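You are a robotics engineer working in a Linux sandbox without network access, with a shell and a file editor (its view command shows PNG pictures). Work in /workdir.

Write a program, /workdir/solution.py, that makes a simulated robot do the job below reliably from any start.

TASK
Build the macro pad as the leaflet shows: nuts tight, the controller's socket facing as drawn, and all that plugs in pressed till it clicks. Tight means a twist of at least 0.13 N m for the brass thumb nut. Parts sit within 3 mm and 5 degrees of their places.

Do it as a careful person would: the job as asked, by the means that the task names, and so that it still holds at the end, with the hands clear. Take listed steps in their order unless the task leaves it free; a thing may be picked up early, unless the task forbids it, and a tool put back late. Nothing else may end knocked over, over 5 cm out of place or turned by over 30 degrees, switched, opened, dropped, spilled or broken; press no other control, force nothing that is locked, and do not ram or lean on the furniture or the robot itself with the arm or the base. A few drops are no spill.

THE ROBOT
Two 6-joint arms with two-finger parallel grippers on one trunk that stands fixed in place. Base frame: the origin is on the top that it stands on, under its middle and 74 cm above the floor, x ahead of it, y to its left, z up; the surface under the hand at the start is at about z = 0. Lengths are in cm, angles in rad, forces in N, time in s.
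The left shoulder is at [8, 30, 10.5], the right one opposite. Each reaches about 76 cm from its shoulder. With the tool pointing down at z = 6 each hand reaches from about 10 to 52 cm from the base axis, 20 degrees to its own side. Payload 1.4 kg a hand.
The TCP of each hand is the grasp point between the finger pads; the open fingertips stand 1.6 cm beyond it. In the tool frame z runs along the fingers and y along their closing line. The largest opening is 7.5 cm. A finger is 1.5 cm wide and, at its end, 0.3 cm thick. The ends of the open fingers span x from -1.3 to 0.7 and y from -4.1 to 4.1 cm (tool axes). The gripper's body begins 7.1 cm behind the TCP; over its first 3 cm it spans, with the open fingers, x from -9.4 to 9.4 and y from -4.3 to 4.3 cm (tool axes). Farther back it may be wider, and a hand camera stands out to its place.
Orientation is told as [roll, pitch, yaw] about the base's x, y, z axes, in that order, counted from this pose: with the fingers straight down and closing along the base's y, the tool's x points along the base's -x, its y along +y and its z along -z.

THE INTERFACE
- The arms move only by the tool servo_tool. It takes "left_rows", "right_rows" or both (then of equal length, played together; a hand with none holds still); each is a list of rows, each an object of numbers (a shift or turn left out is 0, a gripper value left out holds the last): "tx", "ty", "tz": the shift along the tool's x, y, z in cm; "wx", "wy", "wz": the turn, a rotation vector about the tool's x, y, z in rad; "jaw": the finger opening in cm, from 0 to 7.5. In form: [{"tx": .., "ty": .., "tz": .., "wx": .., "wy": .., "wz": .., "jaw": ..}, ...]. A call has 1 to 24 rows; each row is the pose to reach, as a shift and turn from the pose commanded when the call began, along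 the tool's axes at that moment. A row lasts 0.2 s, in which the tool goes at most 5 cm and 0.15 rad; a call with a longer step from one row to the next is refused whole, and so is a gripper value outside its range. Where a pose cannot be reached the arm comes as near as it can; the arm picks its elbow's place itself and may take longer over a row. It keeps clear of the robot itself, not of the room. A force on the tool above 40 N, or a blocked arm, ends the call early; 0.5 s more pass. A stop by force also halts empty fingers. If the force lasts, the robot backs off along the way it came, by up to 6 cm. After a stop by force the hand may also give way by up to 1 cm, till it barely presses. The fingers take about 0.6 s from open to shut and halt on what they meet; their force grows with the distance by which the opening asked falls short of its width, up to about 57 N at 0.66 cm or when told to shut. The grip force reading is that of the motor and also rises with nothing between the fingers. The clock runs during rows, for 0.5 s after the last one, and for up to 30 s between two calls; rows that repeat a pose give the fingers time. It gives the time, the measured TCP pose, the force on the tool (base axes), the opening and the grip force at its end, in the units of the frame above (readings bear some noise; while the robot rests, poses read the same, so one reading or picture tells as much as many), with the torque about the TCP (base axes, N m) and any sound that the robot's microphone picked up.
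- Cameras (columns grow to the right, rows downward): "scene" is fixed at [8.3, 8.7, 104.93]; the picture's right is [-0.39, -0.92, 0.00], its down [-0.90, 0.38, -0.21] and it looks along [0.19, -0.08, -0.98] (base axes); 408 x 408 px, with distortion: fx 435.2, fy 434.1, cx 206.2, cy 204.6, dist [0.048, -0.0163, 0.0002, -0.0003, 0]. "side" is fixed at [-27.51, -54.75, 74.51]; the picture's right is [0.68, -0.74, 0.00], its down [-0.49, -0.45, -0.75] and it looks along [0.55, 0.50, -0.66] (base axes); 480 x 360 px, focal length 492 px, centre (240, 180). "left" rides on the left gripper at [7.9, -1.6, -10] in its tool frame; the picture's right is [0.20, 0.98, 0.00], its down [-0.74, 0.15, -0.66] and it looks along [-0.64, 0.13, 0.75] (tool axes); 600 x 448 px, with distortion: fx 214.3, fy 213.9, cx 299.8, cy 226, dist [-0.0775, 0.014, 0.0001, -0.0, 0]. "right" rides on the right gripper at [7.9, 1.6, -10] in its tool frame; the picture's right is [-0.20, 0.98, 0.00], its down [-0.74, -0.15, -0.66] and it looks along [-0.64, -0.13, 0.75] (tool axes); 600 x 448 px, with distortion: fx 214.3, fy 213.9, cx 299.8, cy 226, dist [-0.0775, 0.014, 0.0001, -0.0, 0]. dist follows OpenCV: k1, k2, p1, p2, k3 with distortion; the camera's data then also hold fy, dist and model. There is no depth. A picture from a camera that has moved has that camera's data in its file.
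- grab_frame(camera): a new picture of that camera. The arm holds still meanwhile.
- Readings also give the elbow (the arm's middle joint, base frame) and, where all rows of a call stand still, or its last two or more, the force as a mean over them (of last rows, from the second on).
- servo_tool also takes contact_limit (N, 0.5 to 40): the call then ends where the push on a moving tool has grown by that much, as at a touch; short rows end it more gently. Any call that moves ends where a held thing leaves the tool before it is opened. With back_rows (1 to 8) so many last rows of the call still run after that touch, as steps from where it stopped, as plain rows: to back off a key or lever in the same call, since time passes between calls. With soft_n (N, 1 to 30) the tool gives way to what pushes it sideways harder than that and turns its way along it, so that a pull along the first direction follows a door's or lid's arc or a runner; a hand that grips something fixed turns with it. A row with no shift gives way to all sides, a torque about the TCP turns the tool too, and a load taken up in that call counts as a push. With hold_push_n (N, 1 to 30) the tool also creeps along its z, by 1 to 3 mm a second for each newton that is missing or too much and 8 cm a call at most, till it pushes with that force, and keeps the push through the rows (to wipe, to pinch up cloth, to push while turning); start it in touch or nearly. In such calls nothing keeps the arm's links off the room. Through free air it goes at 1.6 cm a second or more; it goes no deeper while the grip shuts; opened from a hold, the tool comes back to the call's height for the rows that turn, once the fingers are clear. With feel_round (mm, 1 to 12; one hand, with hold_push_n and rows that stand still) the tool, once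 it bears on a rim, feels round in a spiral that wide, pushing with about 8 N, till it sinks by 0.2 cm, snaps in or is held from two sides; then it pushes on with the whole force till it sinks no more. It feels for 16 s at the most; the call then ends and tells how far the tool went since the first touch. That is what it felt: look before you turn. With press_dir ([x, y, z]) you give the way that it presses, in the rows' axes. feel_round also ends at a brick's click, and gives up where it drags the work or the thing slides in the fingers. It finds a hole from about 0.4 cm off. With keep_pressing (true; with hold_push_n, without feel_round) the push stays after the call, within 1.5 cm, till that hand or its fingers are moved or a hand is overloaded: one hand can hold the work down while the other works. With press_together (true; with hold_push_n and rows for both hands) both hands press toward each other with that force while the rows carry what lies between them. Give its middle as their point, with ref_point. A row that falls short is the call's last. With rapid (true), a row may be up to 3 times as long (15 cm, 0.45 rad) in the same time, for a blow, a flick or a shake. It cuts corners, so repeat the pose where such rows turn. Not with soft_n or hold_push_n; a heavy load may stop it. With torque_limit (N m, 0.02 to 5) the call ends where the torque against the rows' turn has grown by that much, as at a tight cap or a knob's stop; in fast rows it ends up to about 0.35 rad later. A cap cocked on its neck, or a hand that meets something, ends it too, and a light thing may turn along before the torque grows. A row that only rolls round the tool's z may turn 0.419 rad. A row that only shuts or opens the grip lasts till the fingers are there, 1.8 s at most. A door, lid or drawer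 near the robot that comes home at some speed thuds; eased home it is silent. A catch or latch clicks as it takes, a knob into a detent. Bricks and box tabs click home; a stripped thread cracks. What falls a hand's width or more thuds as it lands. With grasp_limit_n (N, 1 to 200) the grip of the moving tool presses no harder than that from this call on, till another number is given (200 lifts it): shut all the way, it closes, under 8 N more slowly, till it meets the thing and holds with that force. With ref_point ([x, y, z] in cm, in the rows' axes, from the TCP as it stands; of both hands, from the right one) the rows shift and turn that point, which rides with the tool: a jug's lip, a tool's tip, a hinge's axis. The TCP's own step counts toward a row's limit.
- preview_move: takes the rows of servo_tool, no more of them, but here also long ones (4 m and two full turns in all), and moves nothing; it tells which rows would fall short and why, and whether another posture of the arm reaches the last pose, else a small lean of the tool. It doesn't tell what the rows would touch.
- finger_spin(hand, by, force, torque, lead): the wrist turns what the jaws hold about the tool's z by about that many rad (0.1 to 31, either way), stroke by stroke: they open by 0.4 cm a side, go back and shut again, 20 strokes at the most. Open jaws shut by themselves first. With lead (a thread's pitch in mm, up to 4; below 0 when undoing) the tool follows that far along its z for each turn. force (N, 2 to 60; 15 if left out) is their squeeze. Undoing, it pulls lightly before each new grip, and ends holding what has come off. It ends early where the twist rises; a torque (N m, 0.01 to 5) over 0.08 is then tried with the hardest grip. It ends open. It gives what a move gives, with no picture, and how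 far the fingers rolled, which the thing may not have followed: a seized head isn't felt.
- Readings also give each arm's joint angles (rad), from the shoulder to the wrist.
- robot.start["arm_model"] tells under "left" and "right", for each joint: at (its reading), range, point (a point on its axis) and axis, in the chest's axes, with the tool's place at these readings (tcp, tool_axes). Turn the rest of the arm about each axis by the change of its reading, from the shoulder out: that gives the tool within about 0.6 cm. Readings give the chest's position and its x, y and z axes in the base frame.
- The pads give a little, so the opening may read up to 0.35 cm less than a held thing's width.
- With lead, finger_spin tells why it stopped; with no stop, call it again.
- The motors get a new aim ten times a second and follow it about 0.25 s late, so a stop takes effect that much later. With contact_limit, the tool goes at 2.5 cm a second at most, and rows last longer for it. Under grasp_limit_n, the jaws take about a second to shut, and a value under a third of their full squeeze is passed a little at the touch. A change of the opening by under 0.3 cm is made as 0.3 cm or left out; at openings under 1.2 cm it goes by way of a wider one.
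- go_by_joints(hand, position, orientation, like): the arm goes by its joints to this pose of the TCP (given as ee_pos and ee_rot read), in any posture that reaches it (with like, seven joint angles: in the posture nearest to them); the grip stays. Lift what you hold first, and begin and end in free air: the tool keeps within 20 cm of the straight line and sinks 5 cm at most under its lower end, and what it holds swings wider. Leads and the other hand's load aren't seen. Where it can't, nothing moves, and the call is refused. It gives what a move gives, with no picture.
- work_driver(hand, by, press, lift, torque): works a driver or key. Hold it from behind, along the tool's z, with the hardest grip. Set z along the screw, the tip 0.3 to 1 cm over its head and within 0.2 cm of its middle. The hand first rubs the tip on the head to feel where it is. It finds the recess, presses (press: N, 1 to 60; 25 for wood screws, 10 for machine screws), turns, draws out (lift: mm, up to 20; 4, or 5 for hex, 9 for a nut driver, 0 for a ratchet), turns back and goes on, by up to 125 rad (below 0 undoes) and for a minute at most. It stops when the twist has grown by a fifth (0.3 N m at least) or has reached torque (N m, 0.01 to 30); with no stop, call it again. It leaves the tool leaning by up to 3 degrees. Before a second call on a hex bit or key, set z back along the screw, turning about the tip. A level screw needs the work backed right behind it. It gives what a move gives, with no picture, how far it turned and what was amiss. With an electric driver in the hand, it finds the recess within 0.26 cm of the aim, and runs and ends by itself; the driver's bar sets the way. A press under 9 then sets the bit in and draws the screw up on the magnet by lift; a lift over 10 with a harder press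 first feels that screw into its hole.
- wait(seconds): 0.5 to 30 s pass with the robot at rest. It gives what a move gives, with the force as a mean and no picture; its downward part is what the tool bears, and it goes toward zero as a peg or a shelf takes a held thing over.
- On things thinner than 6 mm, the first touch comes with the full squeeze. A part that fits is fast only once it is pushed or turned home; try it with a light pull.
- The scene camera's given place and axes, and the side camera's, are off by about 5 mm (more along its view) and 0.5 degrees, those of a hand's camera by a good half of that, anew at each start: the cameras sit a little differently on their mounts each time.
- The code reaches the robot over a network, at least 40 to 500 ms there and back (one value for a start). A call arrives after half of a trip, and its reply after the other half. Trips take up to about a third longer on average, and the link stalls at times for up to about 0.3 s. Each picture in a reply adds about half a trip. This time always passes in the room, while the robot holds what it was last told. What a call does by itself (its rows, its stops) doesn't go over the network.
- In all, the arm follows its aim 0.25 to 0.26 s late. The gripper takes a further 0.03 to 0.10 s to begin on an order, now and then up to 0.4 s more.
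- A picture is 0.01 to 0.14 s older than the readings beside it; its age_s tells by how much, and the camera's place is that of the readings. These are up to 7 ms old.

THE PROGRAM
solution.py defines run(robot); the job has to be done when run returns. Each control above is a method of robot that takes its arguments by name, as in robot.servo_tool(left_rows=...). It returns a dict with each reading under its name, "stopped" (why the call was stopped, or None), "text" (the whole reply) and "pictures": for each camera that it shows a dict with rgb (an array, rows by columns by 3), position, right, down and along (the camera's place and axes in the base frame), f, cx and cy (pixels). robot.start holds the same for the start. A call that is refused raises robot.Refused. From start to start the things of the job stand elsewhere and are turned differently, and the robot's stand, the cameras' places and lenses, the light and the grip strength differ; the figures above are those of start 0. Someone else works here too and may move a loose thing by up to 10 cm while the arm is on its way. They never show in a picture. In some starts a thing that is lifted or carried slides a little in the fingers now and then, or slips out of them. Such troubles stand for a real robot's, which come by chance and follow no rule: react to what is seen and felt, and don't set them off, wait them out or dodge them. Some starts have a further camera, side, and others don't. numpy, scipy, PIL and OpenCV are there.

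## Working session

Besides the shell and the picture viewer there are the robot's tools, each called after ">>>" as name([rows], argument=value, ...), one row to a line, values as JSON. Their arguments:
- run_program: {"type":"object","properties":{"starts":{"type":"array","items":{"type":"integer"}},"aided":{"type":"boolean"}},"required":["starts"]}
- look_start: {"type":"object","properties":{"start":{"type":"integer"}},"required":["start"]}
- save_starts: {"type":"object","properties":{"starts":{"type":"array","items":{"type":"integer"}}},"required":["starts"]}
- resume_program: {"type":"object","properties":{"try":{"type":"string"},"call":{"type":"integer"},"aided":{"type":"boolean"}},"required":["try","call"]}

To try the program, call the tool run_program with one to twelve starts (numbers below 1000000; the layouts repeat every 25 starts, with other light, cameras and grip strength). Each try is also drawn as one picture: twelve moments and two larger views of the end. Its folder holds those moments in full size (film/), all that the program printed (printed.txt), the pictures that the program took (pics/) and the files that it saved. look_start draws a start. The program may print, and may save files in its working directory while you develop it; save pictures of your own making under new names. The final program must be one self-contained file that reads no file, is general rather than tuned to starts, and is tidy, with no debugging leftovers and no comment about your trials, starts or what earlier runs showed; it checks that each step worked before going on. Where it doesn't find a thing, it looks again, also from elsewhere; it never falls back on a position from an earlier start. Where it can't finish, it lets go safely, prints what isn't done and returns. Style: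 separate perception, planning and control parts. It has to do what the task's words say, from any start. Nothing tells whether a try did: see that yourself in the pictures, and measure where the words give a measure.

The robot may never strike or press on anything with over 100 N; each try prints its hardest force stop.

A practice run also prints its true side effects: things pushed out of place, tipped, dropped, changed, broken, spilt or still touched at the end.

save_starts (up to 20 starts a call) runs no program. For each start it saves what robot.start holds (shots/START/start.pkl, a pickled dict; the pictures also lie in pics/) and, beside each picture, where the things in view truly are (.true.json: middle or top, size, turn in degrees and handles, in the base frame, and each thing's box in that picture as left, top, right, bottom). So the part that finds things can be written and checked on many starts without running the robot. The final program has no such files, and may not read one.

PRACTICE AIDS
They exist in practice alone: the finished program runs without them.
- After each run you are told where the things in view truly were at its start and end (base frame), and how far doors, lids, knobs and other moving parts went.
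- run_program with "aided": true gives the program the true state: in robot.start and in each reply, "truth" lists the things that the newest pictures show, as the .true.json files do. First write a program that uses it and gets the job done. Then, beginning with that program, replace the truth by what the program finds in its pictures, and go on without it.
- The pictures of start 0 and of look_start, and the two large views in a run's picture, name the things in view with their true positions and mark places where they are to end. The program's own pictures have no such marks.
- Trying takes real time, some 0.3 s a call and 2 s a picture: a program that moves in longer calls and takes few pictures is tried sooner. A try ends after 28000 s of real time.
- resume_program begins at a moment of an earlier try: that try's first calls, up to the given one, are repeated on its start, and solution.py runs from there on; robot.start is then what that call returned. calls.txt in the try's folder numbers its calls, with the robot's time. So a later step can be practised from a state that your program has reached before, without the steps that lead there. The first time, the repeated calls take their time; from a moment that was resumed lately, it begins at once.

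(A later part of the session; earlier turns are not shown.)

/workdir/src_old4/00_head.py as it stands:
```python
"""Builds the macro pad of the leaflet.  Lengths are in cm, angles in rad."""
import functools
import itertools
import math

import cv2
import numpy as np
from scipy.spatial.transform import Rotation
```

```bash
cd /workdir; ls; ls src; wc -l src/*; cat build.sh
```

```text
__pycache__
build.sh
col.py
dev.py
fing.py
harness.py
leaf.py
lib.py
pics
prep.py
runs
shots
show.py
solution.py
src
src_old4
start0
study1.py
study2.py
study3.py
t.py
t2.py
tab.py
tmp
tpa.py
tparts.py
tpb.py
tpc.py
v
00_head.py
10_geometry.py
20_kinematics.py
25_kit.py
30_view.py
32_plates.py
33_parts.py
34_atlas.py
40_scene.py
50_room.py
55_grasps.py
60_arm.py
70_job.py
   10 src/00_head.py
  100 src/10_geometry.py
  161 src/20_kinematics.py
  171 src/25_kit.py
  245 src/30_view.py
  176 src/32_plates.py
   82 src/33_parts.py
  131 src/34_atlas.py
  184 src/40_scene.py
  178 src/50_room.py
  235 src/55_grasps.py
   82 src/60_arm.py
   45 src/70_job.py
 1800 total
#!/bin/bash
cd /workdir; cat src/*.py > lib.py; python3 -c "import lib"
```

```bash
cd /workdir; cat src/00_head.py src/10_geometry.py src/20_kinematics.py src/25_kit.py
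```

```text
"""Builds the macro pad of the leaflet.  Lengths are in cm, angles in rad."""
import collections
import functools
import itertools
import math

import cv2
import numpy as np
from scipy.spatial.transform import Rotation

# ================================================================ geometry

UP = np.array([0.0, 0.0, 1.0])
TOOL_DOWN = np.diag([-1.0, 1.0, -1.0])


def norm(v):
    return math.sqrt(np.dot(v, v))


def cross(a, b):
    return np.array([a[1] * b[2] - a[2] * b[1], a[2] * b[0] - a[0] * b[2], a[0] * b[1] - a[1] * b[0]])


def unit(v):
    return v / np.maximum(np.linalg.norm(v, axis=-1, keepdims=True), 1e-12)


def rotation(vector):
    return cv2.Rodrigues(np.asarray(vector, float))[0]


def turn_vector(matrix):
    return Rotation.from_matrix(matrix[:3, :3]).as_rotvec()


def pose(rot=np.eye(3), shift=(0, 0, 0)):
    out = np.eye(4)
    out[:3, :3], out[:3, 3] = rot, shift
    return out


def shifted(x=0.0, y=0.0, z=0.0):
    return pose(shift=(x, y, z))


def flat_pose(x=0.0, y=0.0, z=0.0, yaw=0.0):
    return pose(rotation(UP * yaw), (x, y, z))


def twisted(twist):
    """The pose given by a shift and a rotation vector."""
    return pose(rotation(twist[3:]), twist[:3])


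def twist_of(frame):
    return np.r_[frame[:3, 3], turn_vector(frame)]


def inverse(frame):
    return pose(frame[:3, :3].T, -frame[:3, :3].T @ frame[:3, 3])


def adjoint(frame):
    """Takes a small motion (shift, turn) from a frame's axes to its parent's."""
    turn, out = frame[:3, :3], np.zeros((6, 6))
    out[:3, :3] = out[3:, 3:] = turn
    out[:3, 3:] = np.cross(frame[:3, 3], turn.T).T
    return out


def carry(frame, points):
    return np.asarray(points, float) @ frame[:3, :3].T + frame[:3, 3]


def distance(first, second):
    """How far apart two poses are, seen from above."""
    return norm(first[:2, 3] - second[:2, 3])


def yaw_of(frame):
    return math.atan2(frame[1, 0], frame[0, 0])


def tilt_of(frame):
    return math.acos(np.clip(frame[2, 2], -1, 1))


def wrapped(angle, period=2 * math.pi):
    return (angle + period / 2) % period - period / 2


def tool_pose(position, yaw=0.0, pitch=0.0):
    return pose(rotation(UP * yaw) @ rotation([0, pitch, 0]) @ TOOL_DOWN, position)


def hand_yaw(hand):
    return math.atan2(-hand[0, 1], hand[1, 1])


def levelled(frame, height):
    return flat_pose(frame[0, 3], frame[1, 3], height, yaw_of(frame))


def blend(start, end, share):
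    """The pose a share of the way from one pose to another."""
    turn = rotation(share * turn_vector(start[:3, :3].T @ end[:3, :3]))
    return pose(start[:3, :3] @ turn, start[:3, 3] + share * (end[:3, 3] - start[:3, 3]))


# ================================================================ arm model

JOINTS = [0, 1, 3, 4, 5, 6]      # the third of the seven readings is a dummy


def angle_about(axis, start, end):
    start, end = start - axis * (axis @ start), end - axis * (axis @ end)
    return math.atan2(axis @ cross(start, end), start @ end)


class Chain:
    """Forward and inverse kinematics of one arm as its motors tell them."""

    def __init__(self, model, chest):
        self.rest = np.array(model["at"])[JOINTS]
        self.limits = np.array(model["range"])[JOINTS]
        self.axes = unit(np.array(model["axis"])[JOINTS])
        self.points = np.array(model["point"])[JOINTS] + chest
        axes = Rotation.from_matrix(np.array(model["tool_axes"]).T).as_matrix()
        self.tool = pose(axes, np.array(model["tcp"]) + chest)
        self.wrist = self.points[5] + self.axes[5] * (self.axes[5] @ (self.points[4] - self.points[5]))
        self.foot = self.points[0][:2]

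    def forward(self, joints):
        """The tool's pose, and each joint's axis and a point on it."""
        frame, axes, points = np.eye(4), [], []
        for axis, point, angle in zip(self.axes, self.points, joints - self.rest):
            axes.append(frame[:3, :3] @ axis)
            points.append(carry(frame, point))
            turn = rotation(axis * angle)
            frame = frame @ pose(turn, point - turn @ point)
        return frame @ self.tool, np.array(axes), np.array(points)

    def solve(self, target, stretch=False):
        """The elbow-up joint angles for a tool pose, limits aside; if it is too far, None or a stretched arm."""
        swing, hinge, _, _, nod, roll = self.axes
        base, shoulder, elbow, knuckle = self.points[:4]
        motion = target @ inverse(self.tool)
        wrist = carry(motion, self.wrist)
        q1 = angle_about(swing, self.wrist - base, wrist - base)
        back = rotation(-q1 * swing)
        wrist, turn = base + back @ (wrist - base), back @ motion[:3, :3]
        side = hinge @ cross(nod, roll)
        q5 = (math.asin(np.clip(hinge @ turn @ roll, -1, 1)) - math.asin(hinge @ roll)) * np.sign(side)
        pitch = angle_about(hinge, rotation(q5 * nod) @ roll, turn @ roll)
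        q6 = angle_about(roll, nod, rotation(-q5 * nod) @ rotation(-pitch * hinge) @ turn @ nod)
        span = wrist + rotation(pitch * hinge) @ (knuckle - self.wrist) - shoulder
        upper, fore = elbow - shoulder, knuckle - elbow
        cosine = (span @ span - upper @ upper - fore @ fore) / (2 * norm(upper) * norm(fore))
        if abs(cosine) > 1 and not stretch:
            return None
        q3 = math.acos(np.clip(cosine, -1, 1)) - angle_about(hinge, upper, fore)
        q2 = angle_about(hinge, upper + rotation(q3 * hinge) @ fore, span)
        joints = self.rest + [q1, q2, q3, pitch - q2 - q3, q5, q6]
        joints[[0, 5]] = wrapped(joints[[0, 5]])
        return joints

    def slack(self, joints):
        """How far each joint is from the nearer end of its range."""
        return np.minimum(joints - self.limits[:, 0], self.limits[:, 1] - joints)


class Body:
    """Where a hand and its camera truly are: the motors' readings with the errors found in pictures.

    The errors are, six numbers each: the readings' origin, the joints' zeros, the joints' sag and
    the camera's mount.
    """

    SPREAD = np.r_[[1.5] * 3, [0.02] * 3, [0.02] * 3, 0.06, 0.04, 0.05, [0.005] * 6, [0.05] * 3, [0.005] * 3]
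    MASSES = (1.0, 1.0, 0.5, 0.9)     # upper arm, forearm, wrist, hand (kg, roughly)

    def __init__(self, side, start):
        self.side = side
        self.chain = Chain(start["arm_model"][side], np.array(start["chest position"]))
        picture = start["pictures"][side]
        axes = Rotation.from_matrix(np.c_[picture["right"], picture["down"], picture["along"]])
        self.mount = inverse(read_pose(start, side)) @ pose(axes.as_matrix(), picture["position"])
        self.errors = np.zeros(len(self.SPREAD))

    def loads(self, joints):
        """The weight's torque on each joint (N m)."""
        tool, axes, points = self.chain.forward(joints)
        middles = [(points[1] + points[2]) / 2, (points[2] + points[3]) / 2, points[4], carry(tool, [-3, 0, -10])]
        torques = np.zeros(6)
        for last, middle, mass in zip((1, 2, 4, 5), middles, self.MASSES):
            torques[:last + 1] += (np.cross(middle - points, -UP * mass * 0.098) * axes).sum(1)[:last + 1]
        return torques

    def _origin(self):
        foot = shifted(*self.chain.foot)
        return foot @ twisted(self.errors[:6]) @ inverse(foot)

    def camera_in_hand(self):
        return twisted(self.errors[18:]) @ self.mount

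    def joints(self, reading):
        """The true joint angles at a reading of the tool's pose."""
        joints = self.chain.solve(self._origin() @ reading, stretch=True)
        return joints + self.errors[6:12] + self.errors[12:18] * self.loads(joints)

    def hand(self, reading):
        """The hand's true pose at a reading of the tool's pose."""
        return self.chain.forward(self.joints(reading))[0]

    def reading_for(self, hand):
        """What the tool's pose reads when the hand has this true pose."""
        joints = self.chain.solve(hand, stretch=True) - self.errors[6:12]
        unloaded = joints - self.errors[12:18] * self.loads(joints)
        unloaded = joints - self.errors[12:18] * self.loads(unloaded)
        return inverse(self._origin()) @ self.chain.forward(unloaded)[0]

    def slack(self, joints):
        """How far each joint is from the nearer end of its range, truly or by its reading."""
        return np.minimum(self.chain.slack(joints), self.chain.slack(joints - self.errors[6:12]))

    def posture(self, hand, least_slack=0.04):
        """The true joint angles for a pose of the hand; None if it is out of reach."""
        joints = self.chain.solve(hand)
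        return joints if joints is not None and self.slack(joints).min() > least_slack else None

    def leaning(self, hand, most=0.9):
        """The pose with the fingers leant outward as little as is needed to reach it; None if that won't do."""
        outward = unit(hand[:2, 3] - self.chain.foot)
        for lean in np.arange(0, most + 0.01, 0.05):
            leant = pose(rotation(lean * np.array([outward[1], -outward[0], 0])) @ hand[:3, :3], hand[:3, 3])
            if self.posture(leant, 0.02) is not None:
                return leant
        return None

    def arm_balls(self, joints):
        """Balls (x, y, z, radius) that fill the arm from its foot to its forearm."""
        _, _, points = self.chain.forward(joints)
        foot = np.r_[self.chain.foot, 3.0]
        links = ((foot, points[1], 3, 4.4), (points[1], points[2], 8, 3.8), (points[2], points[3], 8, 3.8))
        return np.array([np.r_[a + (b - a) * share, radius] for a, b, count, radius in links
                         for share in np.linspace(0, 1, count)])

    def hand_balls(self, joints):
        """Balls that fill the wrist, the gripper's body and the camera."""
        tool, _, points = self.chain.forward(joints)
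        lens = self.mount[:3, 3]
        local = [(x, y, -8.7, 2.0) for x in (-7.6, -4.4, -1.2) for y in (-3, 0, 3)] + [(-4.4, 0, z, 3.6) for z in (-12, -16)]
        local += [(*(lens + [0.3, 0, -0.8]), 2.0), (4, lens[1], -12.5, 1.6), (1, lens[1], -14, 1.6)]
        local = np.array(local, float)
        local[:, :3] = carry(tool, local[:, :3])
        return np.vstack([local, np.r_[points[4], 4.2], np.r_[points[3], 4.2], np.r_[(points[3] + points[4]) / 2, 4.2]])

    def error_twists(self, reading):
        """How each error moves the camera: one column each, a shift at the origin and a turn."""
        joints = self.joints(reading)
        tool, axes, points = self.chain.forward(joints)
        hinges = np.vstack([np.cross(points, axes).T, axes.T])
        return np.hstack([adjoint(shifted(*self.chain.foot)), hinges, hinges * self.loads(joints), adjoint(tool)])


def read_pose(reply, side):
    turn = Rotation.from_euler("xyz", reply[side + "_ee_rot"]).as_matrix()
    return pose(turn @ TOOL_DOWN, reply[side + "_ee_pos"])


# ================================================================ the kit, as the leaflet draws it

# The pad's axes: u runs from the controller to the knob, the USB socket faces +v, z is up.
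HALF_LENGTH, HALF_WIDTH = 10.0, 2.8
POST_U, POST_TOP, PAD_TOP = 8.8, 3.2, 3.8
STICK_TOP = 1.2
CONTROLLER_U, KNOB_U = -5.8, 5.4
KEY_U = {"red": -3.25, "yellow": -1.35, "green": 0.55, "blue": 2.45}

# Colours, as ranges of brightness, warmth and greenness (see tones).
SHADES = {
    "grey": ((-1.0, 0.45), (0.11, 0.24), (-0.05, 0.03)),
    "white": ((0.05, 1.2), (0.14, 0.33), (-0.04, 0.04)),
    "cork": ((-0.6, 0.4), (0.62, 0.95), (0.0, 0.11)),
    "orange": ((-0.6, 0.4), (1.0, 1.9), (-0.1, 0.14)),
    "board": ((-1.3, 0.4), (-0.3, 0.25), (0.17, 1.0)),
    "black": ((-3.0, -0.85), (-0.2, 0.35), (-0.12, 0.1)),
    "neutral": ((-3.0, 2.0), (0.12, 0.3), (-0.13, 0.04)),
    "glare": ((0.6, 2.0), (0.15, 1.2), (-0.05, 0.3)),
    "red": ((-1.3, 0.8), (0.55, 1.7), (-0.7, -0.15)),
    "yellow": ((-1.2, 0.9), (0.6, 1.7), (0.15, 0.6)),
    "green": ((-1.4, 0.6), (-0.15, 0.25), (0.22, 0.8)),
    "blue": ((-1.4, 0.5), (-1.3, -0.25), (-0.16, 0.08)),
    "sheen": ((-1.4, 0.9), (-1.3, -0.17), (-0.16, 0.06)),
    "purple": ((-1.5, 0.3), (-0.2, 0.17), (-0.6, -0.13)),
}
NEUTRAL = np.array([0.0, 0.1, 0.0])      # between the table and what has no colour


def rim_samples(u, v, half_u, half_v, corner, inward=False):
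    """Points (u, v) along a rounded rectangle, each with the direction that leads off the plate."""
    rows = []
    for quarter in range(4):
        angle = quarter * math.pi / 2
        out, along = np.array([math.cos(angle), math.sin(angle)]), np.array([-math.sin(angle), math.cos(angle)])
        deep, long = (half_u, half_v) if quarter % 2 == 0 else (half_v, half_u)
        straight = long - max(corner, 0.25)
        if straight > 0.1:
            rows += [np.r_[out * deep + along * t, out] for t in np.linspace(-straight, straight, int(5 * straight) + 2)]
        for turn in (0.39, 1.18) if corner > 0.2 else ():
            slant = out * math.cos(turn) + along * math.sin(turn)
            rows.append(np.r_[out * (deep - corner) + along * (long - corner) + slant * corner, slant])
    return (np.array(rows) + [u, v, 0, 0]) * ([1, 1, -1, -1] if inward else 1)


def slab(half_u, half_v, *heights, u=0.0, v=0.0):
    return np.array([(u + a * half_u, v + b * half_v, z) for z in heights for a in (-1, 1) for b in (-1, 1)])


def disc(radius, *heights):
    return np.array([(radius * math.cos(a), radius * math.sin(a), z) for z in heights
                     for a in np.linspace(0, 2 * math.pi, 24, endpoint=False)])


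class Plate:
    """A layer of the pad.  Its frame's origin is the middle of its top."""

    half_sizes = np.array([HALF_LENGTH, HALF_WIDTH])
    balls = np.array([(u, v, 0, 1.2) for u in np.linspace(-9, 9, 7) for v in (-1.8, 1.8)])

    def __init__(self, name, shade, thickness, windows=(), fittings=(), telltales=(), top=0.0, holed=True):
        self.name, self.shades, self.thickness = name, (shade,), thickness
        self.windows = list(windows)                     # u, half length, half width
        self.fittings = list(fittings)                   # the same, for things that stand on it
        self.telltales = np.array(telltales)             # points that have its shade only if it is turned end for end
        self.turns = 1 if len(telltales) else 2          # in how many ways it looks the same
        self.rest, self.top = thickness, top             # its frame's height on the table; its top's height in its frame
        self.corners = slab(HALF_LENGTH + 0.1, HALF_WIDTH + 0.1, 0, -thickness)
        rims = [rim_samples(0, 0, HALF_LENGTH, HALF_WIDTH, 0.6)]
        rims += [rim_samples(u, 0, half_u, half_v, 0, True) for u, half_u, half_v in windows]
        rims += [rim_samples(u, 0, 0.3, 0.3, 0.3, True) for u in (-POST_U, POST_U) if holed]
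        samples = np.vstack(rims)
        self.points, self.normals = (np.c_[samples[:, i:i + 2], np.zeros(len(samples))] for i in (0, 2))
        self.vague = 1.0 + (np.abs(np.abs(samples[:, 0]) - POST_U) + np.abs(samples[:, 1]) < 0.5)

    def outline(self, seen, rough):
        """Points on the rims; for each, the way off the plate in the picture, its flank's width and its vagueness."""
        pixels = seen(self.points)
        along = unit(seen(self.points + 0.02 * np.cross(UP, self.normals)) - pixels)
        across = np.c_[-along[:, 1], along[:, 0]]
        outward = ((seen(self.points + 0.02 * self.normals) - pixels) * across).sum(1) / 0.02
        across *= np.sign(outward)[:, None]
        flank = np.maximum(((seen(self.points - UP * self.thickness) - pixels) * across).sum(1), 0)
        points = self.points - np.outer(flank > 0, UP) * self.thickness * (1.0 if rough else 0.5)
        return [values[np.abs(outward) > 2.5] for values in (points, across, flank, self.vague)]

    def covers(self, u, v):
        """Whether the plate's top is at these places."""
        inside = (np.abs(u) < HALF_LENGTH) & (np.abs(v) < HALF_WIDTH)
        for middle, half_u, half_v in self.windows + self.fittings:
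            inside &= (np.abs(u - middle) > half_u) | (np.abs(v) > half_v)
        return inside


BASE = Plate("base", "grey", 0.89, top=POST_TOP - 0.89, holed=False)
CORK = Plate("cork sheet", "cork", 0.2)
BOARD = Plate("circuit board", "board", 0.16, fittings=[(CONTROLLER_U, 0.85, 1.6), (KNOB_U, 0.6, 0.6)], top=2.0,
              telltales=np.vstack([slab(0.15, 0.3, 0.6, u=KNOB_U + 0.2), slab(0.4, 1.45, 0.35, u=CONTROLLER_U)]))
SPACER = Plate("spacer", "white", 0.2, [(0, 7.15, 2.0)])
SWITCH_PLATE = Plate("switch plate", "white", 0.3,
                     [(CONTROLLER_U, 1.0, 1.8), (KNOB_U, 0.75, 0.75)] + [(u, 0.7, 0.7) for u in KEY_U.values()],
                     telltales=np.vstack([slab(0.4, 1.25, 0, u=CONTROLLER_U), slab(0.05, 0.3, 0, u=-3.55)]))
TOP_FRAME = Plate("top frame", "orange", 0.3, [(0, 7.15, 2.0)])
LAYERS = (BASE, CORK, BOARD, SPACER, SWITCH_PLATE, TOP_FRAME)
LAYER_TOP = dict(zip(LAYERS, np.cumsum([plate.thickness for plate in LAYERS])))
HALF_TURN = flat_pose(yaw=math.pi)


class Part:
    """A small part.  Its frame's origin is the middle of its foot; its axes are the pad's once it is in place."""

    def __init__(self, name, shades, turns, body, trim=(), share=0.4, least=0.55):
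        self.name, self.shades = name, shades      # its own shade, then others that it shows
        self.share = share                         # the least part of it that has its own shade
        self.least = least                         # the least score at which something counts as this part
        self.turns = turns                         # in how many ways it looks the same; 0 if it is round
        self.corners = np.vstack(body)
        self.trim = trim                           # solids on the body that have another colour
        self.half_sizes, self.rest, self.top = self.corners[:, :2].max(0), 0.0, self.corners[:, 2].max()
        self.balls = np.array([(0, 0, 0.8, 1.0)])

    def outline(self, seen, rough):
        """The same as a plate's, along the part's silhouette."""
        pixels = seen(self.corners)
        loop = cv2.convexHull(pixels.astype(np.float32), returnPoints=False)[:, 0]
        loop = np.r_[loop, loop[0]]
        edges = np.diff(pixels[loop], axis=0)
        arc = np.r_[0, np.cumsum(np.linalg.norm(edges, axis=1))]
        places = (np.arange(40) + 0.5) * arc[-1] / 40
        points = np.stack([np.interp(places, arc, values) for values in self.corners[loop].T], 1)
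        along = unit(edges)[np.clip(np.searchsorted(arc, places) - 1, 0, len(edges) - 1)]
        return points, np.c_[along[:, 1], -along[:, 0]], np.zeros(40), np.ones(40)


NUT = Part("nut", ("yellow", "glare"), 0, [disc(0.87, 0.3, 1.23), disc(0.8, 1.3)], [disc(0.2, 1.3)], share=0.05)
KNOB = Part("knob", ("black", "neutral"), 0, [disc(1.0, 0, 1.48), disc(0.9, 1.58)], share=0.2, least=0.7)
CONTROLLER = Part("controller", ("blue", "sheen"), 1, [slab(0.9, 1.7, 0.64, 0.8)],
                  [slab(0.42, 0.33, 0.8, 1.1, v=1.45)] + [slab(0.06, 0.8, 0.8, 1.2, u=u) for u in (-0.42, 0.42)]
                  + [slab(0.48, 0.06, 0.8, 1.2, v=v) for v in (-0.74, 0.74)], share=0.1, least=0.4)
DISPLAY = Part("display", ("purple", "neutral", "black"), 2, [slab(0.74, 1.49, 0.57, 0.72), slab(0.62, 1.3, 0.98)], share=0.12, least=0.65)
SWITCHES = {colour: Part(colour + " switch", (colour,), 4, [slab(0.775, 0.775, 0.47, 0.57), slab(0.71, 0.71, 0.92),
                                                            slab(0.59, 0.59, 1.12)], [disc(0.17, 1.12, 1.5)])
            for colour in KEY_U}
CAPS = {colour: Part(colour + " keycap", (colour,), 4, [slab(0.875, 0.875, 0), slab(0.835, 0.835, 0.5),
                                                        slab(0.655, 0.655, 1.08)], [disc(0.38, 1.08)]) for colour in KEY_U}
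PARTS = (NUT, KNOB, CONTROLLER, DISPLAY, *SWITCHES.values(), *CAPS.values())


class Seat:
    """Where a small part goes."""

    def __init__(self, part, layer, u, height, rim, mouth):
        self.part, self.layer = part, layer      # the layer that carries it
        self.place = np.array([u, 0.0, height])
        self.rim = rim                           # how much higher the part stands if it misses the seat
        self.drop = rim - mouth                  # how far it sinks from there once it has found it


NUT_SEATS = [Seat(NUT, BASE, u, 2.05, 1.15, 0.53) for u in (-POST_U, POST_U)]
PLUG_SEATS = ([Seat(CONTROLLER, BOARD, CONTROLLER_U, 1.25, 0.5, 0.14), Seat(DISPLAY, BOARD, CONTROLLER_U, 2.05, 0.38, 0.16)]
              + [Seat(SWITCHES[colour], SWITCH_PLATE, u, 1.25, 0.5, 0.14) for colour, u in KEY_U.items()]
              + [Seat(CAPS[colour], SWITCH_PLATE, u, 2.42, 0.33, 0.13) for colour, u in KEY_U.items()]
              + [Seat(KNOB, BOARD, KNOB_U, 2.2, 1.05, 0.1)])


def turned_like(thing, frame, other):
    """Of the poses in which a thing looks as it does in the one given, the nearest to another."""
    gap = wrapped(yaw_of(other) - yaw_of(frame))
    return frame @ flat_pose(yaw=gap - wrapped(gap, 2 * math.pi / thing.turns) if thing.turns else gap)
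```

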